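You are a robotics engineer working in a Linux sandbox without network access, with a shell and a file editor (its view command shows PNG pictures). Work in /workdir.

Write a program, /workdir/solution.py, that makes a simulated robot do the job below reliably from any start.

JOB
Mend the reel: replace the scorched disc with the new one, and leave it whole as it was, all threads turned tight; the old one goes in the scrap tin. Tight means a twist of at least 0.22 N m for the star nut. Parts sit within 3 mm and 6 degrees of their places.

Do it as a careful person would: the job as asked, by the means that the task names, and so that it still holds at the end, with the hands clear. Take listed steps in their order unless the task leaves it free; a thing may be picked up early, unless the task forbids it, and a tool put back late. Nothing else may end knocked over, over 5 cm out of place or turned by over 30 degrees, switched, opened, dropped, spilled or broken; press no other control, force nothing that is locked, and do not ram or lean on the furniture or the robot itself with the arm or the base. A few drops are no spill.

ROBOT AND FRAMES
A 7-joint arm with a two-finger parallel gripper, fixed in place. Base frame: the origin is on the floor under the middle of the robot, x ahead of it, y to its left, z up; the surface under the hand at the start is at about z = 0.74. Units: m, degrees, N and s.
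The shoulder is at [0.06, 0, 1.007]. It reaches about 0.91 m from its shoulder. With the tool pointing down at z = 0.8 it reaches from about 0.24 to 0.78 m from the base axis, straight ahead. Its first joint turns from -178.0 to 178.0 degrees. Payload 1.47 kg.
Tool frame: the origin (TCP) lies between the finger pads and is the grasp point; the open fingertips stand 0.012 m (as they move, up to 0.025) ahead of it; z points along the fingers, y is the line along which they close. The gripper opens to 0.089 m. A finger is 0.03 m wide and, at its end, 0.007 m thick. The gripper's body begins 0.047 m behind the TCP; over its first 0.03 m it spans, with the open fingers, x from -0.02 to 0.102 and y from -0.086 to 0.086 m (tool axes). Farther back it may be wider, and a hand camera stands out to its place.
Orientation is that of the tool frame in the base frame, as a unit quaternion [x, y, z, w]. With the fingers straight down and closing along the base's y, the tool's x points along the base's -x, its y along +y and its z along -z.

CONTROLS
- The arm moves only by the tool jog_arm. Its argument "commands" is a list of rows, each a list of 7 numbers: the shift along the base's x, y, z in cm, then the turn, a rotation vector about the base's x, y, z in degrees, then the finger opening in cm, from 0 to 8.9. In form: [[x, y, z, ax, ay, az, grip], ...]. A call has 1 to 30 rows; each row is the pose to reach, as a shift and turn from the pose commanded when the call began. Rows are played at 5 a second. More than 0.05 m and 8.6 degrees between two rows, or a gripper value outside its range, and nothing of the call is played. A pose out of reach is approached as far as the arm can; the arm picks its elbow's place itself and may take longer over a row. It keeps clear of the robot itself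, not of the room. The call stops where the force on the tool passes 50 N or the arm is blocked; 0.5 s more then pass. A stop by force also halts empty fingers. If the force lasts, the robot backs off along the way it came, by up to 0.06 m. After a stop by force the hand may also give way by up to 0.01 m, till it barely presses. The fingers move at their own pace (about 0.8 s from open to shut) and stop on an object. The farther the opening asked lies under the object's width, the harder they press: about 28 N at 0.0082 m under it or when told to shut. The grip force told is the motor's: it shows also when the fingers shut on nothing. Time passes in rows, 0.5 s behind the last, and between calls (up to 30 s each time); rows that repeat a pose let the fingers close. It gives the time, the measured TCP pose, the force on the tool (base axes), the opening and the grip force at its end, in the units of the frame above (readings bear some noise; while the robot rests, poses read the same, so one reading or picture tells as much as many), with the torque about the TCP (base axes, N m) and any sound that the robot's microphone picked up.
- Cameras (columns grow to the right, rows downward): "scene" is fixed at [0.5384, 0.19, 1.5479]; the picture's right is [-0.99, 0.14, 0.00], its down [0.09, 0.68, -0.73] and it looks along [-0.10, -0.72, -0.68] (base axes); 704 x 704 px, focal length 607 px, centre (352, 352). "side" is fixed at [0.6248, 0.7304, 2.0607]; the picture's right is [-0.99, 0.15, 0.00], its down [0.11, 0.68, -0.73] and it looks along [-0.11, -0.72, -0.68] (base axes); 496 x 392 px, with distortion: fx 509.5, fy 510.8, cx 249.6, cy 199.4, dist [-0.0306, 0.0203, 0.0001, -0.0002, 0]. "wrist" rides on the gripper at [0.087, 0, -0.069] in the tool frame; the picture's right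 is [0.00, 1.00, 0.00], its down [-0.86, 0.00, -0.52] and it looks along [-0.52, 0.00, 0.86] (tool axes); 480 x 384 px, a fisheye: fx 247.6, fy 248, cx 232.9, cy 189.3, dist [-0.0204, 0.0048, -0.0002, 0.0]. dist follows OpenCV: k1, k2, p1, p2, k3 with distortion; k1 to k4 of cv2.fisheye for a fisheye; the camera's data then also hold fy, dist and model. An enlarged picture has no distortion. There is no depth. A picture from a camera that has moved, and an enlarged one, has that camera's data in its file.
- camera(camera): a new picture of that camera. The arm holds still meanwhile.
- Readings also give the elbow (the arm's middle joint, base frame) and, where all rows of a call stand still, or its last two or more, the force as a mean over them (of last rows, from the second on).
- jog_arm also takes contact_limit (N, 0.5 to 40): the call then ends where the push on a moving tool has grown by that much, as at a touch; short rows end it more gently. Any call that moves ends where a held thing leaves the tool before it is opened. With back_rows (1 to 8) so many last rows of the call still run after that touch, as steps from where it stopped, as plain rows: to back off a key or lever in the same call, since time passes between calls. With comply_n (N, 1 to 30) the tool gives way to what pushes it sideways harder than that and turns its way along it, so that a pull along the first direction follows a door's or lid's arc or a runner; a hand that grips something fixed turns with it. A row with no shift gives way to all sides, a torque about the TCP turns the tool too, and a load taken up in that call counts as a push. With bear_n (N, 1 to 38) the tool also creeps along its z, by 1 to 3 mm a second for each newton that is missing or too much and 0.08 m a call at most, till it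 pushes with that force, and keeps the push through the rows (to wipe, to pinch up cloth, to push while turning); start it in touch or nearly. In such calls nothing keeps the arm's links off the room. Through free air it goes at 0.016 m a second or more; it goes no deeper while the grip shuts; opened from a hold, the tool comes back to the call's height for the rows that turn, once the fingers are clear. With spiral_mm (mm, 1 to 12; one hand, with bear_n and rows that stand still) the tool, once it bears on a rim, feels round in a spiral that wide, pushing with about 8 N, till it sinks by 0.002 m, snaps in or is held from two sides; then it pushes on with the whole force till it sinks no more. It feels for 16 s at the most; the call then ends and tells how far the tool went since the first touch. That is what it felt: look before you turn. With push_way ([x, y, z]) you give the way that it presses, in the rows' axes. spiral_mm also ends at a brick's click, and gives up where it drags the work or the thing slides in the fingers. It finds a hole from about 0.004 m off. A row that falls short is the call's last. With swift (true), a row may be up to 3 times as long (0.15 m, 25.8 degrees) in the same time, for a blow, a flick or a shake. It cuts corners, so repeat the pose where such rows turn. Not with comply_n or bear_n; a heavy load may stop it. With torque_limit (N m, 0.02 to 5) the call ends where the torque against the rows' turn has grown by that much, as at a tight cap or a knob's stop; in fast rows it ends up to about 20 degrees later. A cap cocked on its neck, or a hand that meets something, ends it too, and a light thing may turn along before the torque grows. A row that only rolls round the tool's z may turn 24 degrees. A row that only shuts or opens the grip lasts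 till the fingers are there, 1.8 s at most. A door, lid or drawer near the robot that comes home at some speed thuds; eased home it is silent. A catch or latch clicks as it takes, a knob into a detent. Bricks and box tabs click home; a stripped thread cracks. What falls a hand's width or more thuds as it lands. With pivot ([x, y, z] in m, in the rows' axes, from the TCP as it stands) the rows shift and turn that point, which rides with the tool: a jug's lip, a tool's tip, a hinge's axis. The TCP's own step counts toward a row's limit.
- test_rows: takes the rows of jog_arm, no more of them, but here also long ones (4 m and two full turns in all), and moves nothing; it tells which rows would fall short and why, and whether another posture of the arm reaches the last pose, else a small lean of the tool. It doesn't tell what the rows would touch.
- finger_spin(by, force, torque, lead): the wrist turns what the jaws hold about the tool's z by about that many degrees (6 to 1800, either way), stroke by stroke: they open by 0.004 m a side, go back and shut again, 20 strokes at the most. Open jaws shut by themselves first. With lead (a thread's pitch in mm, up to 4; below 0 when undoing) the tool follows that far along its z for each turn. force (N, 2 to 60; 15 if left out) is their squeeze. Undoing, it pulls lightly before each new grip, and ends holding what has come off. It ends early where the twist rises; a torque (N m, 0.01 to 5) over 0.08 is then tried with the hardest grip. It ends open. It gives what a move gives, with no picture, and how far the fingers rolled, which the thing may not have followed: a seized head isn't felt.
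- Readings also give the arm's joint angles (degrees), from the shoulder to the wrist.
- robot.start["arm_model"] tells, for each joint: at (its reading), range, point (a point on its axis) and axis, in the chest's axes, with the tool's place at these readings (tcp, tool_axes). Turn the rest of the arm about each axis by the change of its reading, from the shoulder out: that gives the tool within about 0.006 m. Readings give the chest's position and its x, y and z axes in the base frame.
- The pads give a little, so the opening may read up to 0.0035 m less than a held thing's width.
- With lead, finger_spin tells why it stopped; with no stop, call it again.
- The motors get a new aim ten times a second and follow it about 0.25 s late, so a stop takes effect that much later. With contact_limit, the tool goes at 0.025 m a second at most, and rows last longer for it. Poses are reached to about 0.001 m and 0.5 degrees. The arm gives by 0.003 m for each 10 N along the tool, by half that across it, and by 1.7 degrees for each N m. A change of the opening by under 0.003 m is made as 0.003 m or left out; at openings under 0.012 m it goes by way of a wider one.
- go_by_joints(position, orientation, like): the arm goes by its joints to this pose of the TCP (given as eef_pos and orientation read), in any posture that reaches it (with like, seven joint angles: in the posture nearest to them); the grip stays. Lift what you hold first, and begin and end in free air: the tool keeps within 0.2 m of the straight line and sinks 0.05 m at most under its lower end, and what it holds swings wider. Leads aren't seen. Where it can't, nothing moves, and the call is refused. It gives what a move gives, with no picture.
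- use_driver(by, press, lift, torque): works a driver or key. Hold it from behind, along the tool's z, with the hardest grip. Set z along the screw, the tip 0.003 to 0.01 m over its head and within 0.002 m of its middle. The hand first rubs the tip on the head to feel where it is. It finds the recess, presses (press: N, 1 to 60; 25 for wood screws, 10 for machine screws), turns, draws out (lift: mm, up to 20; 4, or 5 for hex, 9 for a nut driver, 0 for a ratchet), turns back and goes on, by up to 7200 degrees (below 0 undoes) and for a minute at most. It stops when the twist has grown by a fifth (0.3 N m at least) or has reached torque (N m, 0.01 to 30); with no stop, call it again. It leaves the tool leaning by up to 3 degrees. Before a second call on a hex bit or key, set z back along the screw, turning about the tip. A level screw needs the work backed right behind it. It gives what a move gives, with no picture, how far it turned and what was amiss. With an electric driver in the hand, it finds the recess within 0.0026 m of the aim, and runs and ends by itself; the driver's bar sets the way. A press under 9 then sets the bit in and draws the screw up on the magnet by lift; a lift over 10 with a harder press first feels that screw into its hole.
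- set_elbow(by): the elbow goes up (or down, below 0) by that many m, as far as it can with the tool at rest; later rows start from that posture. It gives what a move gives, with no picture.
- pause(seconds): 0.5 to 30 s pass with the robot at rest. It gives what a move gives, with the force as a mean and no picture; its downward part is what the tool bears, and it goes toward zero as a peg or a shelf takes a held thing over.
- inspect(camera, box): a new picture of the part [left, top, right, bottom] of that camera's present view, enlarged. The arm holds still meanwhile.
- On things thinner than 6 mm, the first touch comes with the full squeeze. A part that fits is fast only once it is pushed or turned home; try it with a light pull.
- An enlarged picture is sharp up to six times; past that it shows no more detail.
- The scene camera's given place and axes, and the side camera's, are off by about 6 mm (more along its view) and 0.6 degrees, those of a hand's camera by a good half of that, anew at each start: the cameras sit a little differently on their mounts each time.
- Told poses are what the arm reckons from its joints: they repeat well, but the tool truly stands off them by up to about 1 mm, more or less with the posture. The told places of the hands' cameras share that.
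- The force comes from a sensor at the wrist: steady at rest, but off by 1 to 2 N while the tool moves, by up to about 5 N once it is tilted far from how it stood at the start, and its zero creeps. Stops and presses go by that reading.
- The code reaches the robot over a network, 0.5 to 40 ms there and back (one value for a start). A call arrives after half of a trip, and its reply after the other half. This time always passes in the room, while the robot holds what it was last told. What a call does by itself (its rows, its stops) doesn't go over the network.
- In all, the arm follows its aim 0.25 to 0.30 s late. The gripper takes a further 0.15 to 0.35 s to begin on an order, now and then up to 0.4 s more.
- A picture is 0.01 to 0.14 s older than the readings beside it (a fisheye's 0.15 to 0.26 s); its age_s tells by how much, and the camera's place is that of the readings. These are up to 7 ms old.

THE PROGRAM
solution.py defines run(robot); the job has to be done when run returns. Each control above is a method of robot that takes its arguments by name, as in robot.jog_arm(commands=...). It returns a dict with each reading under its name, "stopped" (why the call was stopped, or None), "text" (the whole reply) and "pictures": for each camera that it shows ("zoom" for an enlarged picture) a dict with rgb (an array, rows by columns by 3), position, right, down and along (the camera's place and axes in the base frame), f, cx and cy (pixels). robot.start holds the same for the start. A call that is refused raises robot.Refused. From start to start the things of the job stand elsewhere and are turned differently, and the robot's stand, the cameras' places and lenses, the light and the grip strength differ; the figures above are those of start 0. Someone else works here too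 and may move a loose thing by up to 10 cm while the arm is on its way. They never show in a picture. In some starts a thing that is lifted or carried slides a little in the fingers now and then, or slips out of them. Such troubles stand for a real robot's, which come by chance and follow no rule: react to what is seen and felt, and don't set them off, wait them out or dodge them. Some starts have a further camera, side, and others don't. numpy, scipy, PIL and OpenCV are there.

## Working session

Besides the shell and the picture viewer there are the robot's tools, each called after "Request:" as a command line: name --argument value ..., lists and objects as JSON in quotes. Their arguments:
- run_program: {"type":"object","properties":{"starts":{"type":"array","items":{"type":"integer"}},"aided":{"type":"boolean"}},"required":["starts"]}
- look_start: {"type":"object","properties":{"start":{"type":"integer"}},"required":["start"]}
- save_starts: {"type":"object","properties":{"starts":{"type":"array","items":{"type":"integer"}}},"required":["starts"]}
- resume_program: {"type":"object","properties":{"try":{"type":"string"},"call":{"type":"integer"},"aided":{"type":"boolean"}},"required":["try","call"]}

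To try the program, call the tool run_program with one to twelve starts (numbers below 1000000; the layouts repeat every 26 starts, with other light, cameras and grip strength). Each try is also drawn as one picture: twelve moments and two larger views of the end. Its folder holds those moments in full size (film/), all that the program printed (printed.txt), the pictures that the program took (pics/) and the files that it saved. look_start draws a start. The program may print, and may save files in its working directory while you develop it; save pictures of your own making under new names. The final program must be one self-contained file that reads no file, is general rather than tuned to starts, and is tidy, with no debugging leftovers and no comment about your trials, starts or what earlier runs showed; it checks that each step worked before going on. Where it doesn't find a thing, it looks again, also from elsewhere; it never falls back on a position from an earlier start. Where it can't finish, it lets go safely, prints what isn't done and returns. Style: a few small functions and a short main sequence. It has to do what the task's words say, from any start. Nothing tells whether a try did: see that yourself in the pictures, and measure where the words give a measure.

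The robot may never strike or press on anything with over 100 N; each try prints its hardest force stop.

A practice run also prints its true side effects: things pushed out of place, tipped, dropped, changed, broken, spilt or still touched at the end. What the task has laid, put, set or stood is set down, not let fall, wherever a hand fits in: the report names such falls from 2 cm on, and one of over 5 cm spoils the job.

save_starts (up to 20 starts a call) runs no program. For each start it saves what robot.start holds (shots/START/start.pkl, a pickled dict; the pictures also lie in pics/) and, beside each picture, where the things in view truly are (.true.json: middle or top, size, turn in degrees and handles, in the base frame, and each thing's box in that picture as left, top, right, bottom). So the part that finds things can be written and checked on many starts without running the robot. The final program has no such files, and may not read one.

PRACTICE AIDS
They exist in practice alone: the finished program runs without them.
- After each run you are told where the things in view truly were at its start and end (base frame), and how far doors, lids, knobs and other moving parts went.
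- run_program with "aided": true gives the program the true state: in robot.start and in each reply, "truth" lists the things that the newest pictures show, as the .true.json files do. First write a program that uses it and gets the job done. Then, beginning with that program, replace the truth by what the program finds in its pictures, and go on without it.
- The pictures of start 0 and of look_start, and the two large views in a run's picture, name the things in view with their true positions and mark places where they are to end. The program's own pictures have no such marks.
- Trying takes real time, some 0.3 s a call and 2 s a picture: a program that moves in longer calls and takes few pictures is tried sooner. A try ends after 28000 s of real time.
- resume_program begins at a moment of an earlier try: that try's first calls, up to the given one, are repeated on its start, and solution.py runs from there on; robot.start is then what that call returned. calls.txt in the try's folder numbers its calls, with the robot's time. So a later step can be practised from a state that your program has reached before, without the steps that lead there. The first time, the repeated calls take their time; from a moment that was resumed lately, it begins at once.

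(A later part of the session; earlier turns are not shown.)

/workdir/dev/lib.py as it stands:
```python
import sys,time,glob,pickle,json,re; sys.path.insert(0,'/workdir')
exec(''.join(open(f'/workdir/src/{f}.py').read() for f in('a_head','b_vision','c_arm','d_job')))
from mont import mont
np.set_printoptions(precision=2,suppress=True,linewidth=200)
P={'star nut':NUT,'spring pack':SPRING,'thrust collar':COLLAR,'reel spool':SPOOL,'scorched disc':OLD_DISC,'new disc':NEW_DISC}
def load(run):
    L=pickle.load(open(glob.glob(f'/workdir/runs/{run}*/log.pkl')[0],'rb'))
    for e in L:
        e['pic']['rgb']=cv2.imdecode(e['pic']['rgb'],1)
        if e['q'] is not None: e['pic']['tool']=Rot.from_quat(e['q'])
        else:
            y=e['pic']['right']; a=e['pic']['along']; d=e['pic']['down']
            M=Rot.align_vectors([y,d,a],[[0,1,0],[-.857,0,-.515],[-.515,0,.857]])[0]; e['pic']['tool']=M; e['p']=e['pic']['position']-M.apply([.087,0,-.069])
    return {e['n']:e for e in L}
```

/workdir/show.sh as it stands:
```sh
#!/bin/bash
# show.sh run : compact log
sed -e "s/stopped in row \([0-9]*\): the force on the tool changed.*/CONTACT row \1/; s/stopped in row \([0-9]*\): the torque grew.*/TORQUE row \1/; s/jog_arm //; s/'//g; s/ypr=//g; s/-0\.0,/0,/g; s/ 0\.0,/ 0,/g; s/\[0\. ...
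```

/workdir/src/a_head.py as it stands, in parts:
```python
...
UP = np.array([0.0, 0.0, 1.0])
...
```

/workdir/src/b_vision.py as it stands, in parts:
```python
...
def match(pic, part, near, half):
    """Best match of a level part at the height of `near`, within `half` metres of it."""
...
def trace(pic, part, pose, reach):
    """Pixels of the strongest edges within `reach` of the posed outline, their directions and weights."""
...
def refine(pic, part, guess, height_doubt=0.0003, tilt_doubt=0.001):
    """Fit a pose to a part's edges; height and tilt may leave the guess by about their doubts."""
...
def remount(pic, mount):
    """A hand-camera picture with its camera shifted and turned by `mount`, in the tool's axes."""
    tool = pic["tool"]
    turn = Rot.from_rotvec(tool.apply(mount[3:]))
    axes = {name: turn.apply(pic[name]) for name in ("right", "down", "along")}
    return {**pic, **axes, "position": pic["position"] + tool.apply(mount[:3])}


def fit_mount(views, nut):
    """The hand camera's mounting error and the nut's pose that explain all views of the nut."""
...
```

```bash
cd /workdir; ./show.sh runs/015_start7 200 | sed -n 230,410p | grep -v "^[0-9]* t[0-9]* {rows\|pause"
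```

```text
===== shift_part (.,.,scorched disc,scrap)
145 inspect {camera: wrist, box: [132, 98, 334, 274]}
      T brass ratchet [0.66, 0.3, 0.776] yaw -90.0 tilt 0 [0.772, 0.781]
      T reel spool [0.489, 0.428, 0.768] yaw -90.0 tilt 0 [0.74, 0.796]
      T scorched disc [0.66, 0.3, 0.786] yaw -90.0 tilt 0 [0.781, 0.791]
   > match (scorched disc,[0.6596 0.2997 0.791 ],0.0500) -> Pose([659.6 300.8 791. ] [0. 0. 0.] s=0.70)
   > refine (scorched disc,Pose([659.6 300.8 791. ] [0. 0. 0.] s=0.70)) -> Pose([659.7 299.8 791. ] [-0. -0. -0.] s=0.61)
   > look (scorched disc,Pose([659.6 299.7 791. ] [90.7  0.   0. ] s=1.00)) -> Pose([659.7 299.8 791. ] [-0. -0. -0.] s=0.61)
   > find (scorched disc) -> Pose([659.7 299.8 791. ] [-0. -0. -0.] s=0.61)
147 t226 {contact_limit: 4, rows: 7, last: [0, 0, -3.0, 0, 0, 0, 6.0]} p [659.6 299.4 808.3] yaw 90.9 j7 -58.7 F [0.2, 0, -0.3] Tz 0.0 o 0.0595  
solution.py:424: RuntimeWarning: invalid value encountered in scalar power
  return 20 * (pinch + bump) + behind + awkward + 0.02 * (1 + rot.apply(UP)[2]) ** 0.5 * 20 \
154 inspect {camera: wrist, box: [85, 0, 378, 268]}
      T scorched disc [0.704, 0.026, 0.877] yaw -30.0 tilt 1 [0.871, 0.882]
   > match (scrap tin,[0.7044 0.0244 0.762 ],0.0500) -> Pose([716.   24.4 762. ] [80.  0.  0.] s=0.79)
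   > look (scrap tin,Pose([704.4  24.4 762. ] [85.  0.  0.] s=0.95)) -> Pose([716.   24.4 762. ] [80.  0.  0.] s=0.79)
157 inspect {camera: wrist, box: [156, 184, 309, 298]}
      T scorched disc [0.716, 0.024, 0.78] yaw -30.0 tilt 1 [0.775, 0.786]
   > match (scorched disc,[0.7166 0.0239 0.7852],0.0150) -> Pose([714.4  25.  785.2] [0. 0. 0.] s=0.76)
   > refine (scorched disc,Pose([714.4  25.  785.2] [0. 0. 0.] s=0.76),0.0005,0.1000) -> Pose([715.3  24.4 785. ] [ 0.  -0.4 -0.7] s=0.67)
   > refine (scorched disc,Pose([714.4  25.  785.2] [0. 0. 0.] s=0.76),0.0050,0.2000) -> Pose([715.6  24.3 784.7] [ 0.  -0.6 -0.9] s=0.65)
   > in_hand (scorched disc) -> Pose([ 0.9 -0.3 18.3] [150.9   0.6 179. ] s=0.65)
159 t242 {contact_limit: 3, rows: 7, last: [0, 0, -3.23, 0, 0, 0, 3.4]} p [717.1  24.  771.9] yaw 150.9 j7 -139.5 F [0.2, 0, 0.1] Tz -0.01 o 0.0441 CONTACT row 7
   > lower (Pose([ 0.9 -0.3 18.3] [150.9   0.6 179. ] s=0.65),0.7540) -> -0.0004
   > shift_part (scorched disc,scrap) -> None
===== shift_part (.,.,new disc,fit)
166 inspect {camera: wrist, box: [138, 93, 326, 260]}
   > match (new disc,[0.5775 0.0953 0.75  ],0.0500) -> Pose([596.1  90.9 750. ] [0. 0. 0.] s=0.93)
   > refine (new disc,Pose([596.1  90.9 750. ] [0. 0. 0.] s=0.93)) -> Pose([596.4  90.4 750. ] [-0.  0.  0.] s=0.46)
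   > look (new disc,Pose([577.5  95.3 750. ] [0. 0. 0.] s=0.88)) -> Pose([596.4  90.4 750. ] [-0.  0.  0.] s=0.46)
169 inspect {camera: wrist, box: [139, 93, 327, 261]}
   > match (new disc,[0.5964 0.0904 0.75  ],0.0500) -> Pose([596.4  91.5 750. ] [0. 0. 0.] s=0.92)
   > refine (new disc,Pose([596.4  91.5 750. ] [0. 0. 0.] s=0.92)) -> Pose([596.6  90.5 750. ] [-0. -0.  0.] s=0.47)
   > look (new disc,Pose([596.4  90.4 750. ] [-0.  0.  0.] s=0.46)) -> Pose([596.6  90.5 750. ] [-0. -0.  0.] s=0.47)
   > find (new disc) -> Pose([596.6  90.5 750. ] [-0. -0.  0.] s=0.47)
171 t256 {contact_limit: 4, rows: 7, last: [0, 0, -3.0, 0, 0, 0, 6.0]} p [596.6  90.4 767.4] yaw 90.8 j7 -73.6 F [0.1, 0, -0.1] Tz -0.01 o 0.0598  
178 inspect {camera: wrist, box: [156, 183, 309, 298]}
      T new disc [0.66, 0.3, 0.871] yaw -71.0 tilt 0 [0.866, 0.876]
      T scorched disc [0.717, 0.024, 0.749] yaw -30.0 tilt 0 [0.744, 0.754]
   > match (new disc,[0.6599 0.2999 0.8752],0.0150) -> Pose([658.8 301.  875.2] [0. 0. 0.] s=0.64)
   > refine (new disc,Pose([658.8 301.  875.2] [0. 0. 0.] s=0.64),0.0005,0.1000) -> Pose([659.5 299.7 875.1] [ 0.  -0.  -0.1] s=0.81)
   > in_hand (new disc) -> Pose([-0.2 -0.5 18.1] [ 90.8  -0.1 179.9] s=0.81)
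180 t271 {contact_limit: 3, rows: 18, last: [0, 0, -8.71, 0, 0, 0, 3.4]} p [660.3 299.9 808.5] yaw 90.8 j7 -56.8 F [0.3, 0.1, 0.1] Tz -0.01 o 0.0441 CONTACT row 18
   > lower (Pose([-0.2 -0.5 18.1] [ 90.8  -0.1 179.9] s=0.81),0.7910) -> -0.0006
   > shift_part (new disc,fit) -> None
===== shift_part (.,.,spool,fit)
187 inspect {camera: wrist, box: [132, 98, 334, 274]}
      T new disc [0.66, 0.3, 0.786] yaw -71.0 tilt 0 [0.781, 0.791]
      T reel spool [0.554, 0.479, 0.768] yaw -91.0 tilt 0 [0.74, 0.796]
   > match (spool,[0.4879 0.4275 0.784 ],0.0500) -> Pose([531.7 429.1 784. ] [0. 0. 0.] s=0.18)
   > look (spool,Pose([487.9 427.5 784. ] [90.7  0.   0. ] s=1.00)) -> None
191 camera {camera: scene}
   > match (spool,[0.4879 0.4275 0.772 ],0.4000) -> Pose([639.2 312.9 772. ] [0. 0. 0.] s=0.80)
   > match (spool,[0.4879 0.4275 0.792 ],0.4000) -> Pose([625.4 326.6 792. ] [0. 0. 0.] s=0.79)
   > match (spool,[0.4879 0.4275 0.812 ],0.4000) -> Pose([616.3 345.  812. ] [0. 0. 0.] s=0.80)
   > match (spool,[0.4879 0.4275 0.838 ],0.4000) -> Pose([602.5 363.3 838. ] [0. 0. 0.] s=0.75)
193 camera {camera: wrist}
   > match (spool,[0.4879 0.4275 0.772 ],0.4000) -> Pose([652.9 308.3 772. ] [0. 0. 0.] s=0.79)
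   > match (spool,[0.4879 0.4275 0.792 ],0.4000) -> Pose([643.8 312.9 792. ] [0. 0. 0.] s=0.90)
   > match (spool,[0.4879 0.4275 0.812 ],0.4000) -> Pose([625.4 326.6 812. ] [0. 0. 0.] s=0.91)
   > match (spool,[0.4879 0.4275 0.838 ],0.4000) -> Pose([597.9 335.8 838. ] [0. 0. 0.] s=0.72)
195 camera {camera: side}
   > match (spool,[0.4879 0.4275 0.772 ],0.4000) -> Pose([542.9 500.8 772. ] [0. 0. 0.] s=0.75)
   > match (spool,[0.4879 0.4275 0.792 ],0.4000) -> Pose([533.8 519.1 792. ] [0. 0. 0.] s=0.79)
   > match (spool,[0.4879 0.4275 0.812 ],0.4000) -> Pose([524.6 537.5 812. ] [0. 0. 0.] s=0.80)
   > match (spool,[0.4879 0.4275 0.838 ],0.4000) -> Pose([620.8 377.  838. ] [0. 0. 0.] s=0.82)
200 inspect {camera: wrist, box: [133, 97, 334, 273]}
   > match (spool,[0.6254 0.3266 0.824 ],0.0500) -> Pose([637.4 308.3 824. ] [0. 0. 0.] s=0.36)
   > look (spool,Pose([625.4 326.6 824. ] [0. 0. 0.] s=0.91)) -> None
205 inspect {camera: wrist, box: [133, 99, 334, 274]}
   > match (spool,[0.6208 0.377  0.85  ],0.0500) -> Pose([619.3 327.8 850. ] [0. 0. 0.] s=0.46)
   > look (spool,Pose([620.8 377.  850. ] [0. 0. 0.] s=0.82)) -> None
210 inspect {camera: wrist, box: [132, 100, 333, 274]}
   > match (spool,[0.6392 0.3129 0.784 ],0.0500) -> Pose([669.4 307.3 784. ] [0. 0. 0.] s=0.30)
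   > look (spool,Pose([639.2 312.9 784. ] [0. 0. 0.] s=0.80)) -> None
214 camera {camera: scene}
   > match (spool,[0.4879 0.4275 0.772 ],0.4000) -> Pose([639.2 312.9 772. ] [0. 0. 0.] s=0.81)
   > match (spool,[0.4879 0.4275 0.792 ],0.4000) -> Pose([625.4 326.6 792. ] [0. 0. 0.] s=0.80)
   > match (spool,[0.4879 0.4275 0.812 ],0.4000) -> Pose([616.3 345.  812. ] [0. 0. 0.] s=0.80)
   > match (spool,[0.4879 0.4275 0.838 ],0.4000) -> Pose([602.5 363.3 838. ] [0. 0. 0.] s=0.74)
216 camera {camera: wrist}
   > match (spool,[0.4879 0.4275 0.772 ],0.4000) -> Pose([552.1 473.3 772. ] [0. 0. 0.] s=0.86)
   > match (spool,[0.4879 0.4275 0.792 ],0.4000) -> Pose([552.1 464.1 792. ] [0. 0. 0.] s=0.86)
   > match (spool,[0.4879 0.4275 0.812 ],0.4000) -> Pose([552.1 455.  812. ] [0. 0. 0.] s=0.78)
   > match (spool,[0.4879 0.4275 0.838 ],0.4000) -> Pose([552.1 450.4 838. ] [0. 0. 0.] s=0.66)
218 camera {camera: side}
   > match (spool,[0.4879 0.4275 0.772 ],0.4000) -> Pose([542.9 505.4 772. ] [0. 0. 0.] s=0.75)
   > match (spool,[0.4879 0.4275 0.792 ],0.4000) -> Pose([533.8 519.1 792. ] [0. 0. 0.] s=0.78)
   > match (spool,[0.4879 0.4275 0.812 ],0.4000) -> Pose([524.6 537.5 812. ] [0. 0. 0.] s=0.79)
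   > match (spool,[0.4879 0.4275 0.838 ],0.4000) -> Pose([620.8 377.  838. ] [0. 0. 0.] s=0.82)
223 inspect {camera: wrist, box: [132, 99, 335, 275]}
   > match (spool,[0.5521 0.4641 0.804 ],0.0500) -> Pose([542.6 476.9 804. ] [0. 0. 0.] s=0.58)
   > refine (spool,Pose([542.6 476.9 804. ] [0. 0. 0.] s=0.58)) -> Pose([543.  477.1 804. ] [-0. -0.  0.] s=0.30)
   > knob_line ([0.543  0.4771 0.804 ]) -> -89.7322
   > look (spool,Pose([552.1 464.1 804. ] [0. 0. 0.] s=0.86)) -> Pose([543.  477.1 804. ] [-89.7   0.    0. ] s=0.30)
228 inspect {camera: wrist, box: [132, 97, 335, 274]}
   > match (spool,[0.543  0.4771 0.804 ],0.0500) -> Pose([551.8 492.2 804. ] [0. 0. 0.] s=0.59)
   > refine (spool,Pose([551.8 492.2 804. ] [0. 0. 0.] s=0.59)) -> Pose([550.9 492.  804. ] [ 0. -0. -0.] s=0.35)
   > knob_line ([0.5509 0.492  0.804 ]) -> 87.0657
   > look (spool,Pose([543.  477.1 804. ] [-89.7   0.    0. ] s=0.30)) -> Pose([550.9 492.  804. ] [87.1  0.   0. ] s=0.35)
231 inspect {camera: wrist, box: [132, 98, 335, 274]}
   > match (spool,[0.5509 0.492  0.804 ],0.0500) -> Pose([553.2 492.  804. ] [0. 0. 0.] s=0.58)
   > refine (spool,Pose([553.2 492.  804. ] [0. 0. 0.] s=0.58)) -> Pose([553.1 491.1 804. ] [ 0. -0.  0.] s=0.26)
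   > knob_line ([0.5531 0.4911 0.804 ]) -> 87.6323
   > look (spool,Pose([550.9 492.  804. ] [87.1  0.   0. ] s=0.35)) -> Pose([553.1 491.1 804. ] [87.6  0.   0. ] s=0.26)
   > find (spool) -> Pose([553.1 491.1 804. ] [87.6  0.   0. ] s=0.26)
233 t333 {contact_limit: 4, rows: 7, last: [0, 0, -3.0, 0, 0, 0, 4.8]} p [553.2 490.5 817.9] yaw 87.7 j7 -36.4 F [0, -0.2, -0.2] Tz -0.01 o 0.0479  
the fingers missed the spool; trying again
```

```bash
cd /workdir; cat mont.py; cat > dev/v1.py <<'E'
exec(open('/workdir/dev/lib.py').read())
L=load('015_start7')
ims=[L[n]['pic']['rgb'] for n in (187,191,193,216,223,231)]
ims=[cv2.resize(i,(560,int(560*i.shape[0]/i.shape[1]))) for i in ims]
H=max(i.shape[0] for i in ims)
ims=[np.pad(i,((0,H-i.shape[0]),(0,0),(0,0))) for i in ims]
cv2.imwrite('/workdir/pics/m.png',np.vstack([np.hstack(ims[:3]),np.hstack(ims[3:])])[...,::-1])
for n in (187,191,193,216,223,231): print(n,L[n]['pic']['rgb'].shape,L[n]['pic']['f'])
E
python3 dev/v1.py
```

```text
import sys,cv2,numpy as np
def mont(files,out,cols=3,size=600):
    ims=[]
    for f in files:
        im=cv2.imread(f) if isinstance(f,str) else f
        s=size/max(im.shape[:2]); im=cv2.resize(im,None,fx=s,fy=s,interpolation=cv2.INTER_CUBIC if s>1 else cv2.INTER_AREA)
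        if isinstance(f,str): cv2.putText(im,f.split('/')[-1][:24],(3,14),0,0.5,(0,255,0),1)
        ims.append(im)
    H=max(i.shape[0] for i in ims);W=max(i.shape[1] for i in ims)
    rows=(len(ims)+cols-1)//cols
    o=np.zeros((rows*H,cols*W,3),np.uint8)
    for k,i in enumerate(ims): o[k//cols*H:k//cols*H+i.shape[0],k%cols*W:k%cols*W+i.shape[1]]=i
    cv2.imwrite(out,o)
if __name__=='__main__':
    mont(sys.argv[4:],sys.argv[1],int(sys.argv[2]),int(sys.argv[3]))
187 (480, 480, 3) 523.9
191 (704, 704, 3) 852.1
193 (384, 480, 3) 247.6
216 (384, 480, 3) 247.6
223 (480, 480, 3) 521.8
231 (480, 480, 3) 521.2
```

View /workdir/pics/m.png

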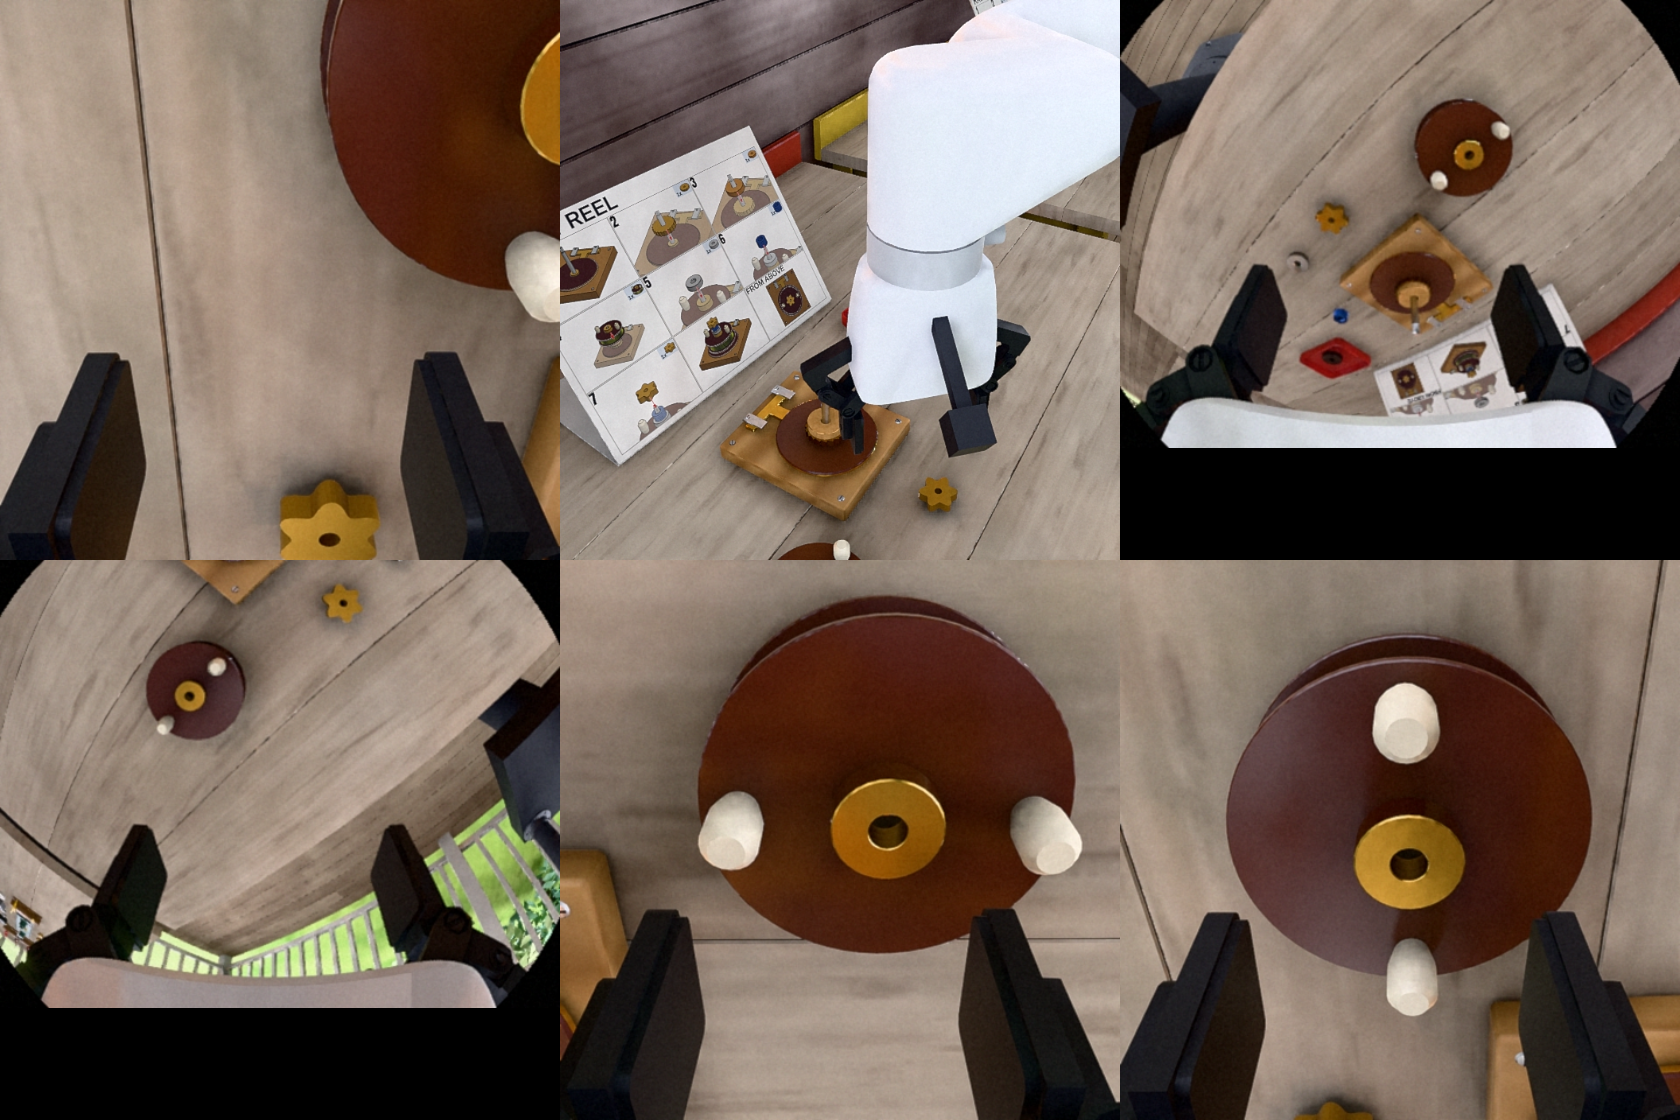

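```bash
cd /workdir; cat >> dev/lib.py <<'E'

def mount_of(run):
    d=glob.glob(f'/workdir/runs/{run}*')[0]
    t=open(d+'/trace.txt').read() if glob.glob(d+'/trace.txt') else open(d+'/printed.txt').read()
    m=re.findall(r'> fit_mount.*-> \(\[([^\]]*)\]',t)
    return np.array(m[-1].split(),float)
def true_top(e,name):
    for t in e['truth'] or []:
        if t['name']==name:
            c=t.get('centre',t.get('top')); z=t['foot_top_z'][1]-(0.012 if name=='reel spool' else 0)
            return np.array([c[0],c[1],z]),t
    return None,None
E
cat > dev/t5.py <<'E'
exec(open('/workdir/dev/lib.py').read())
D=[]
for s in (0,3,4,5,6,7,8,9):
    run=f'015_start{s}'; L=load(run); m=mount_of(run)
    txt=open(f'/workdir/runs/{run}/printed.txt').read().split('\n')
    n=None
    for l in txt:
        g=re.match(r'(\d+) inspect',l)
        if g: n=int(g.group(1))
        g=re.match(r'   > (look|in_hand) \(([a-z ]+)',l)
        if g and 'tin' not in g.group(2):
            name={'spool':'reel spool'}.get(g.group(2),g.group(2))
            top,t=true_top(L[n],name)
            if top is not None: D.append(dict(run=run,n=n,kind=g.group(1),name=name,top=top,t=t,pic=remount(L[n]['pic'],m),p=L[n]['p']))
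pickle.dump(D,open('/workdir/dev/D.pkl','wb')); print(len(D))
for d in D:
    if d['kind']!='look' or (d['run'][-1]=='7' and d['n']>240): continue
    part=P[d['name']]; pic=d['pic']; top=d['top']
    if np.linalg.norm((top-d['p'])[:2])>0.04: continue
    ray=top-pic['position']; ray/=-ray[2]
    sc=[match(pic,part,top-ray*dz,0.01).score for dz in (-.02,-.01,-.005,0,.005,.01,.02)]
    g=match(pic,part,top,0.01)
    r=refine(pic,part,g,0.01,0.001); r2=refine(pic,part,g,0.01,0.2)
    print(d['run'][-1],d['n'],d['name'][:8].ljust(8),'z%.3f'%top[2],np.array(sc),'| dz %.1f s %.2f'%(1000*(r.at-top)[2],r.score),'| dz %.1f tilt %.1f s %.2f'%(1000*(r2.at-top)[2],np.degrees(np.arccos(r2.rot.apply(UP)[2])),r2.score))
E
python3 dev/t5.py | sort -k3,4 -s
```

```text
170
0 168 new disc z0.750 [0.58 0.87 0.94 0.94 0.91 0.83 0.61] | dz -3.4 s 0.43 | dz -1.2 tilt 2.1 s 0.46
3 170 new disc z0.750 [0.48 0.73 0.88 0.91 0.89 0.86 0.7 ] | dz -2.6 s 0.44 | dz 0.2 tilt 2.3 s 0.55
3 173 new disc z0.750 [0.5  0.76 0.88 0.91 0.89 0.86 0.7 ] | dz -2.9 s 0.47 | dz -0.2 tilt 2.7 s 0.47
4 168 new disc z0.750 [0.57 0.85 0.93 0.95 0.94 0.9  0.78] | dz 0.1 s 0.50 | dz 0.7 tilt 1.6 s 0.51
4 171 new disc z0.750 [0.56 0.85 0.93 0.95 0.93 0.89 0.8 ] | dz -3.4 s 0.45 | dz -1.2 tilt 1.7 s 0.49
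5 170 new disc z0.750 [0.52 0.77 0.91 0.93 0.91 0.89 0.76] | dz 1.2 s 0.56 | dz 0.4 tilt 3.0 s 0.53
5 175 new disc z0.750 [0.5  0.79 0.92 0.94 0.92 0.86 0.72] | dz 1.0 s 0.45 | dz 0.5 tilt 3.4 s 0.50
6 168 new disc z0.750 [0.48 0.71 0.88 0.93 0.92 0.85 0.69] | dz 0.7 s 0.51 | dz -0.1 tilt 2.8 s 0.54
6 171 new disc z0.750 [0.48 0.7  0.86 0.92 0.91 0.86 0.72] | dz -1.5 s 0.48 | dz 0.8 tilt 2.3 s 0.51
7 166 new disc z0.750 [0.46 0.74 0.9  0.93 0.91 0.85 0.67] | dz -2.7 s 0.52 | dz 0.0 tilt 2.2 s 0.53
7 169 new disc z0.750 [0.48 0.74 0.9  0.93 0.9  0.84 0.68] | dz -2.3 s 0.51 | dz -0.4 tilt 2.0 s 0.56
8 168 new disc z0.750 [0.54 0.8  0.91 0.94 0.91 0.85 0.71] | dz -2.7 s 0.57 | dz -2.2 tilt 1.2 s 0.57
8 173 new disc z0.750 [0.48 0.74 0.9  0.93 0.92 0.87 0.72] | dz -1.9 s 0.52 | dz -0.4 tilt 1.8 s 0.59
9 168 new disc z0.750 [0.5  0.75 0.86 0.91 0.88 0.84 0.64] | dz -3.4 s 0.49 | dz -0.5 tilt 2.2 s 0.52
9 171 new disc z0.750 [0.47 0.74 0.87 0.91 0.89 0.81 0.65] | dz 0.1 s 0.38 | dz -0.7 tilt 1.5 s 0.40
0 127 reel spo z0.818 [0.38 0.6  0.65 0.65 0.63 0.57 0.3 ] | dz -0.8 s 0.56 | dz -1.3 tilt 0.5 s 0.52
0 188 reel spo z0.784 [0.57 0.93 0.97 0.97 0.95 0.86 0.59] | dz -1.9 s 0.55 | dz -2.1 tilt 0.9 s 0.52
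3 127 reel spo z0.818 [0.38 0.55 0.62 0.65 0.64 0.6  0.35] | dz 0.2 s 0.58 | dz 0.5 tilt 0.8 s 0.56
3 193 reel spo z0.784 [0.56 0.91 0.97 0.97 0.97 0.91 0.57] | dz -1.7 s 0.52 | dz -1.5 tilt 0.2 s 0.52
4 127 reel spo z0.818 [0.35 0.53 0.61 0.63 0.63 0.61 0.35] | dz -0.1 s 0.57 | dz -0.6 tilt 0.3 s 0.56
4 189 reel spo z0.784 [0.57 0.92 0.97 0.98 0.97 0.93 0.5 ] | dz -1.3 s 0.57 | dz -1.5 tilt 0.7 s 0.56
5 127 reel spo z0.818 [0.35 0.54 0.61 0.65 0.62 0.58 0.34] | dz -0.7 s 0.57 | dz -0.6 tilt 0.4 s 0.58
5 193 reel spo z0.784 [0.55 0.95 0.98 0.98 0.96 0.88 0.48] | dz -2.3 s 0.60 | dz -2.1 tilt 0.6 s 0.60
6 127 reel spo z0.818 [0.38 0.54 0.62 0.62 0.61 0.57 0.34] | dz 0.4 s 0.53 | dz 0.8 tilt 0.4 s 0.55
6 191 reel spo z0.784 [0.56 0.92 0.95 0.97 0.97 0.89 0.54] | dz -1.5 s 0.52 | dz -0.8 tilt 0.6 s 0.51
7 127 reel spo z0.818 [0.37 0.49 0.59 0.63 0.61 0.56 0.29] | dz -0.2 s 0.54 | dz 0.1 tilt 0.7 s 0.53
7 223 reel spo z0.784 [0.63 0.89 0.92 0.95 0.95 0.93 0.6 ] | dz -1.1 s 0.47 | dz -0.2 tilt 1.1 s 0.48
7 228 reel spo z0.784 [0.59 0.88 0.93 0.95 0.95 0.92 0.6 ] | dz -0.4 s 0.42 | dz 1.4 tilt 1.8 s 0.45
7 231 reel spo z0.784 [0.55 0.91 0.95 0.97 0.97 0.95 0.58] | dz -1.4 s 0.51 | dz -1.9 tilt 0.7 s 0.51
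7 238 reel spo z0.784 [0.56 0.91 0.96 0.97 0.97 0.95 0.6 ] | dz -1.1 s 0.48 | dz -1.4 tilt 0.3 s 0.48
8 127 reel spo z0.818 [0.37 0.56 0.63 0.64 0.63 0.59 0.34] | dz -0.4 s 0.62 | dz -0.6 tilt 0.3 s 0.59
8 193 reel spo z0.784 [0.54 0.91 0.97 0.98 0.97 0.92 0.49] | dz -1.7 s 0.64 | dz -2.3 tilt 1.0 s 0.64
9 127 reel spo z0.818 [0.37 0.49 0.6  0.64 0.63 0.59 0.37] | dz 1.4 s 0.44 | dz 0.9 tilt 1.5 s 0.48
9 191 reel spo z0.784 [0.54 0.87 0.95 0.97 0.97 0.93 0.57] | dz -1.5 s 0.51 | dz -0.8 tilt 1.1 s 0.52
0 145 scorched z0.791 [0.28 0.48 0.6  0.65 0.59 0.54 0.44] | dz -1.0 s 0.66 | dz -0.8 tilt 0.5 s 0.64
3 145 scorched z0.791 [0.32 0.44 0.55 0.62 0.59 0.54 0.4 ] | dz -0.4 s 0.57 | dz -0.8 tilt 0.6 s 0.57
4 145 scorched z0.791 [0.32 0.48 0.59 0.64 0.62 0.56 0.43] | dz -0.6 s 0.71 | dz -0.3 tilt 0.7 s 0.71
5 145 scorched z0.791 [0.34 0.44 0.56 0.62 0.6  0.54 0.45] | dz -0.4 s 0.64 | dz -0.4 tilt 0.4 s 0.66
6 145 scorched z0.791 [0.32 0.45 0.57 0.6  0.56 0.51 0.43] | dz -0.3 s 0.62 | dz -0.9 tilt 0.6 s 0.59
7 145 scorched z0.791 [0.34 0.45 0.61 0.67 0.67 0.59 0.48] | dz -0.1 s 0.63 | dz 0.0 tilt 0.5 s 0.66
8 145 scorched z0.791 [0.3  0.47 0.6  0.64 0.62 0.55 0.43] | dz 0.0 s 0.64 | dz 0.2 tilt 0.4 s 0.69
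9 145 scorched z0.791 [0.33 0.55 0.65 0.68 0.63 0.59 0.49] | dz -0.6 s 0.56 | dz -0.7 tilt 0.7 s 0.53
0 91 spring p z0.841 [0.4  0.57 0.67 0.68 0.6  0.51 0.44] | dz 0.0 s 0.68 | dz -0.4 tilt 0.4 s 0.63
0 225 spring p z0.753 [0.58 0.82 0.79 0.79 0.75 0.68 0.68] | dz -2.7 s 0.71 | dz -2.6 tilt 0.2 s 0.76
3 91 spring p z0.841 [0.42 0.64 0.69 0.67 0.63 0.51 0.48] | dz 0.6 s 0.56 | dz -0.9 tilt 6.1 s 0.40
3 230 spring p z0.753 [0.69 0.85 0.81 0.83 0.8  0.69 0.69] | dz -4.2 s 0.69 | dz -4.4 tilt 0.4 s 0.69
4 91 spring p z0.841 [0.4  0.63 0.69 0.69 0.64 0.54 0.5 ] | dz 0.5 s 0.71 | dz -1.5 tilt 5.7 s 0.49
4 226 spring p z0.753 [0.62 0.81 0.81 0.82 0.79 0.71 0.71] | dz -2.7 s 0.75 | dz -2.4 tilt 0.5 s 0.77
5 91 spring p z0.841 [0.37 0.6  0.67 0.66 0.61 0.53 0.47] | dz -0.6 s 0.66 | dz -1.3 tilt 6.2 s 0.48
5 230 spring p z0.753 [0.64 0.79 0.81 0.84 0.83 0.73 0.71] | dz -2.6 s 0.68 | dz -3.0 tilt 0.5 s 0.70
6 91 spring p z0.841 [0.45 0.63 0.71 0.73 0.67 0.55 0.46] | dz 1.0 s 0.63 | dz -2.4 tilt 6.1 s 0.42
6 228 spring p z0.753 [0.6  0.84 0.84 0.83 0.8  0.71 0.7 ] | dz -2.2 s 0.74 | dz -2.4 tilt 0.4 s 0.76
7 91 spring p z0.841 [0.44 0.6  0.67 0.67 0.62 0.47 0.47] | dz -0.3 s 0.61 | dz -1.6 tilt 6.2 s 0.42
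8 91 spring p z0.841 [0.36 0.6  0.67 0.67 0.62 0.5  0.47] | dz -0.2 s 0.71 | dz -2.2 tilt 6.4 s 0.49
8 228 spring p z0.753 [0.58 0.77 0.77 0.78 0.74 0.64 0.67] | dz -0.9 s 0.84 | dz -1.0 tilt 0.5 s 0.84
9 91 spring p z0.841 [0.49 0.75 0.8  0.8  0.72 0.59 0.51] | dz -2.8 s 0.31 | dz -0.1 tilt 6.4 s 0.45
9 226 spring p z0.753 [0.75 0.87 0.85 0.85 0.8  0.71 0.71] | dz -4.8 s 0.58 | dz -4.3 tilt 1.2 s 0.60
0 243 star nut z0.756 [0.76 0.85 0.85 0.83 0.8  0.74 0.62] | dz -4.0 s 0.71 | dz -3.9 tilt 0.5 s 0.76
3 248 star nut z0.756 [0.77 0.84 0.84 0.82 0.77 0.71 0.58] | dz -6.0 s 0.72 | dz -5.9 tilt 0.8 s 0.72
4 246 star nut z0.756 [0.7  0.82 0.83 0.83 0.78 0.71 0.61] | dz -4.1 s 0.67 | dz -3.6 tilt 2.0 s 0.69
4 251 star nut z0.756 [0.77 0.92 0.93 0.93 0.89 0.82 0.63] | dz -1.5 s 0.95 | dz -1.7 tilt 0.7 s 0.96
4 256 star nut z0.756 [0.71 0.82 0.84 0.83 0.78 0.71 0.61] | dz -4.5 s 0.64 | dz -2.8 tilt 2.3 s 0.69
5 248 star nut z0.756 [0.74 0.87 0.88 0.86 0.83 0.76 0.6 ] | dz -2.7 s 0.88 | dz -2.9 tilt 1.0 s 0.86
5 253 star nut z0.756 [0.7  0.79 0.8  0.78 0.73 0.68 0.56] | dz -5.4 s 0.69 | dz -5.2 tilt 0.6 s 0.69
6 246 star nut z0.756 [0.71 0.9  0.91 0.88 0.83 0.75 0.58] | dz -1.8 s 0.96 | dz -2.3 tilt 0.7 s 0.97
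6 251 star nut z0.756 [0.75 0.85 0.87 0.86 0.82 0.75 0.57] | dz -5.2 s 0.71 | dz -4.7 tilt 0.7 s 0.72
8 246 star nut z0.756 [0.68 0.8  0.8  0.77 0.73 0.69 0.56] | dz -3.8 s 0.69 | dz -3.6 tilt 0.2 s 0.72
8 251 star nut z0.756 [0.77 0.94 0.96 0.95 0.91 0.85 0.61] | dz -1.3 s 1.00 | dz -1.6 tilt 0.6 s 1.00
9 244 star nut z0.756 [0.78 0.85 0.85 0.84 0.8  0.74 0.59] | dz -6.5 s 0.62 | dz -6.1 tilt 1.0 s 0.64
0 109 thrust c z0.828 [0.35 0.6  0.72 0.75 0.73 0.68 0.35] | dz 0.3 s 0.53 | dz 0.0 tilt 0.4 s 0.54
0 207 thrust c z0.750 [0.57 0.81 0.92 0.94 0.91 0.8  0.65] | dz -1.8 s 0.61 | dz -1.1 tilt 1.5 s 0.66
3 109 thrust c z0.828 [0.34 0.51 0.65 0.71 0.72 0.71 0.37] | dz 1.4 s 0.56 | dz 2.1 tilt 0.9 s 0.57
3 210 thrust c z0.750 [0.55 0.77 0.91 0.93 0.9  0.77 0.64] | dz -2.2 s 0.63 | dz -1.1 tilt 1.7 s 0.71
4 109 thrust c z0.828 [0.36 0.51 0.64 0.72 0.73 0.7  0.34] | dz 1.1 s 0.58 | dz 1.8 tilt 1.4 s 0.64
4 208 thrust c z0.750 [0.56 0.78 0.88 0.91 0.86 0.73 0.64] | dz -1.4 s 0.69 | dz -0.6 tilt 1.3 s 0.74
5 109 thrust c z0.828 [0.33 0.48 0.65 0.7  0.7  0.67 0.34] | dz 0.7 s 0.61 | dz 0.6 tilt 0.7 s 0.61
5 212 thrust c z0.750 [0.55 0.77 0.91 0.92 0.89 0.78 0.61] | dz -1.3 s 0.68 | dz -0.6 tilt 1.2 s 0.74
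6 109 thrust c z0.828 [0.33 0.54 0.69 0.71 0.69 0.66 0.34] | dz 1.4 s 0.55 | dz 2.4 tilt 1.3 s 0.58
6 210 thrust c z0.750 [0.53 0.73 0.83 0.89 0.85 0.74 0.62] | dz -1.6 s 0.67 | dz -0.9 tilt 1.0 s 0.71
7 109 thrust c z0.828 [0.35 0.47 0.63 0.69 0.69 0.63 0.31] | dz 1.1 s 0.46 | dz 2.5 tilt 1.7 s 0.53
8 109 thrust c z0.828 [0.33 0.51 0.65 0.7  0.7  0.66 0.32] | dz 0.3 s 0.56 | dz 0.9 tilt 0.7 s 0.59
8 210 thrust c z0.750 [0.52 0.73 0.84 0.9  0.86 0.7  0.55] | dz -1.2 s 0.59 | dz -0.4 tilt 1.8 s 0.67
9 109 thrust c z0.828 [0.39 0.58 0.65 0.72 0.73 0.71 0.39] | dz 2.4 s 0.47 | dz 3.0 tilt 1.5 s 0.52
9 208 thrust c z0.750 [0.57 0.77 0.9  0.93 0.9  0.75 0.63] | dz -3.0 s 0.59 | dz -1.3 tilt 2.1 s 0.60
```

```bash
cd /workdir; ls shots/0 shots/0/pics; python3 - <<'E'
import json,glob,numpy as np
t=json.load(open(glob.glob('/workdir/shots/0/pics/*scene*.true.json')[0]))
print(json.dumps(t)[:2500])
E
```

```text
shots/0:
pics
start.pkl

shots/0/pics:
000_scene.json
000_scene.png
000_scene.true.json
000_side.json
000_side.png
000_side.true.json
000_wrist.json
000_wrist.png
000_wrist.true.json
{"time_s": 0.0, "things": [{"name": "new disc", "centre": [0.414, -0.455, 0.745], "size": [0.044, 0.044, 0.01], "yaw": 172.0, "tilt": 0, "foot_top_z": [0.74, 0.75], "box": [358, 419, 384, 443]}, {"name": "reel spool", "centre": [0.538, -0.396, 0.802], "size": [0.11, 0.11, 0.056], "yaw": -135.0, "tilt": 0, "foot_top_z": [0.774, 0.83], "box": [262, 414, 334, 486]}, {"name": "thrust collar", "centre": [0.538, -0.396, 0.823], "size": [0.034, 0.032, 0.01], "yaw": -135.0, "tilt": 0, "foot_top_z": [0.818, 0.828], "box": [286, 431, 309, 447]}, {"name": "spring pack", "centre": [0.538, -0.396, 0.834], "size": [0.025, 0.024, 0.014], "yaw": -135.0, "tilt": 0, "foot_top_z": [0.828, 0.841], "box": [289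, 431, 306, 441]}, {"name": "star nut", "centre": [0.538, -0.396, 0.849], "size": [0.044, 0.039, 0.016], "yaw": -135.0, "tilt": 0, "foot_top_z": [0.841, 0.857], "box": [282, 411, 311, 438]}, {"name": "scrap", "top": [0.457, -0.653, 0.744], "size": [0.124, 0.094], "yaw": -98.0}]}
```

```bash
cd /workdir; python3 - <<'E'
import json,glob,numpy as np
for s in range(26):
    T={}
    for f in glob.glob(f'/workdir/shots/{s}/pics/*.true.json'):
        for t in json.load(open(f))['things']: T[t['name']]=t
    n=T.get('star nut') or T.get('reel spool'); c=np.array(n['centre'][:2]); b=np.degrees(np.arctan2(c[1],c[0]-.06))
    back=b+((n['yaw']+90-b+90)%180-90)
    R=np.array([[np.cos(np.radians(back)),np.sin(np.radians(back))],[-np.sin(np.radians(back)),np.cos(np.radians(back))]])
    o=lambda k:np.round(R@(np.array(T[k].get('centre',T[k].get('top'))[:2])-c),3) if k in T else None
    print(s,c,'bear %.0f back %.0f dist %.2f'%(b,back,np.hypot(c[0]-.06,c[1])),'disc',o('new disc'),'tin',o('scrap'),[k for k in T if k not in('new disc','reel spool','thrust collar','spring pack','star nut','scrap')])
E
```

```text
0 [ 0.538 -0.396] bear -40 back -45 dist 0.62 disc [-0.046 -0.129] tin [ 0.124 -0.239] []
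1 [0.66 0.2 ] bear 18 back 0 dist 0.63 disc [-0.047 -0.203] tin [ 0.057 -0.226] []
2 [0.66 0.2 ] bear 18 back 0 dist 0.63 disc [ 0.117 -0.148] tin [ 0.002 -0.296] []
3 [0.66 0.3 ] bear 27 back -0 dist 0.67 disc [-0.022 -0.183] tin [ 0.104 -0.272] []
4 [0.66 0.25] bear 23 back -0 dist 0.65 disc [ 0.004 -0.142] tin [ 0.005 -0.335] []
5 [0.66 0.2 ] bear 18 back 0 dist 0.63 disc [ 0.046 -0.185] tin [ 0.052 -0.33 ] []
6 [ 0.714 -0.219] bear -19 back -45 dist 0.69 disc [ 0.057 -0.204] tin [-0.095 -0.218] ['scrap tin']
7 [0.66 0.3 ] bear 27 back -0 dist 0.67 disc [-0.063 -0.209] tin [ 0.062 -0.274] []
8 [0.66 0.2 ] bear 18 back 0 dist 0.63 disc [-0.096 -0.187] tin [ 0.022 -0.224] ['scrap tin']
9 [ 0.608 -0.325] bear -31 back -45 dist 0.64 disc [-0.022 -0.203] tin [ 0.085 -0.338] ['scrap tin']
10 [0.66 0.2 ] bear 18 back 0 dist 0.63 disc [-0.167 -0.156] tin [ 0.09  -0.217] []
11 [ 0.538 -0.396] bear -40 back -45 dist 0.62 disc [-0.097 -0.155] tin [ 0.04  -0.238] []
12 [0.66 0.  ] bear 0 back 0 dist 0.60 disc [-0.136 -0.092] tin [-0.012 -0.244] ['scrap tin']
13 [0.66 0.35] bear 30 back 0 dist 0.69 disc [-0.037 -0.175] tin [-0.028 -0.336] []
14 [0.71 0.25] bear 21 back 0 dist 0.70 disc [ 0.024 -0.148] tin [-0.165 -0.129] ['scrap tin']
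15 [0.66 0.2 ] bear 18 back 0 dist 0.63 disc [ 0.003 -0.135] tin [ 0.062 -0.266] []
16 [0.66 0.2 ] bear 18 back 0 dist 0.63 disc [ 0.075 -0.197] tin [ 0.003 -0.339] []
17 [0.66 0.3 ] bear 27 back -0 dist 0.67 disc [-0.094 -0.221] tin [ 0.093 -0.339] []
18 [0.66 0.2 ] bear 18 back 0 dist 0.63 disc [-0.01  -0.212] tin [ 0.055 -0.343] []
19 [0.66 0.1 ] bear 9 back 0 dist 0.61 disc [-0.153 -0.133] tin [-0.018 -0.257] ['scrap tin']
20 [0.66 0.1 ] bear 9 back 0 dist 0.61 disc [ 0.031 -0.147] tin [-0.135 -0.172] ['scrap tin']
21 [0.66 0.25] bear 23 back -0 dist 0.65 disc [-0.024 -0.306] tin [ 0.07  -0.186] []
22 [0.66 0.25] bear 23 back -0 dist 0.65 disc [ 0.031 -0.137] tin [ 0.008 -0.317] []
23 [ 0.538 -0.396] bear -40 back -45 dist 0.62 disc [-0.14 -0.14] tin [ 0.03  -0.197] []
24 [0.66 0.35] bear 30 back 0 dist 0.69 disc [-0.158 -0.204] tin [ 0.033 -0.207] []
25 [0.66 0.3 ] bear 27 back -0 dist 0.67 disc [ 0.057 -0.157] tin [ 0.044 -0.348] []
```

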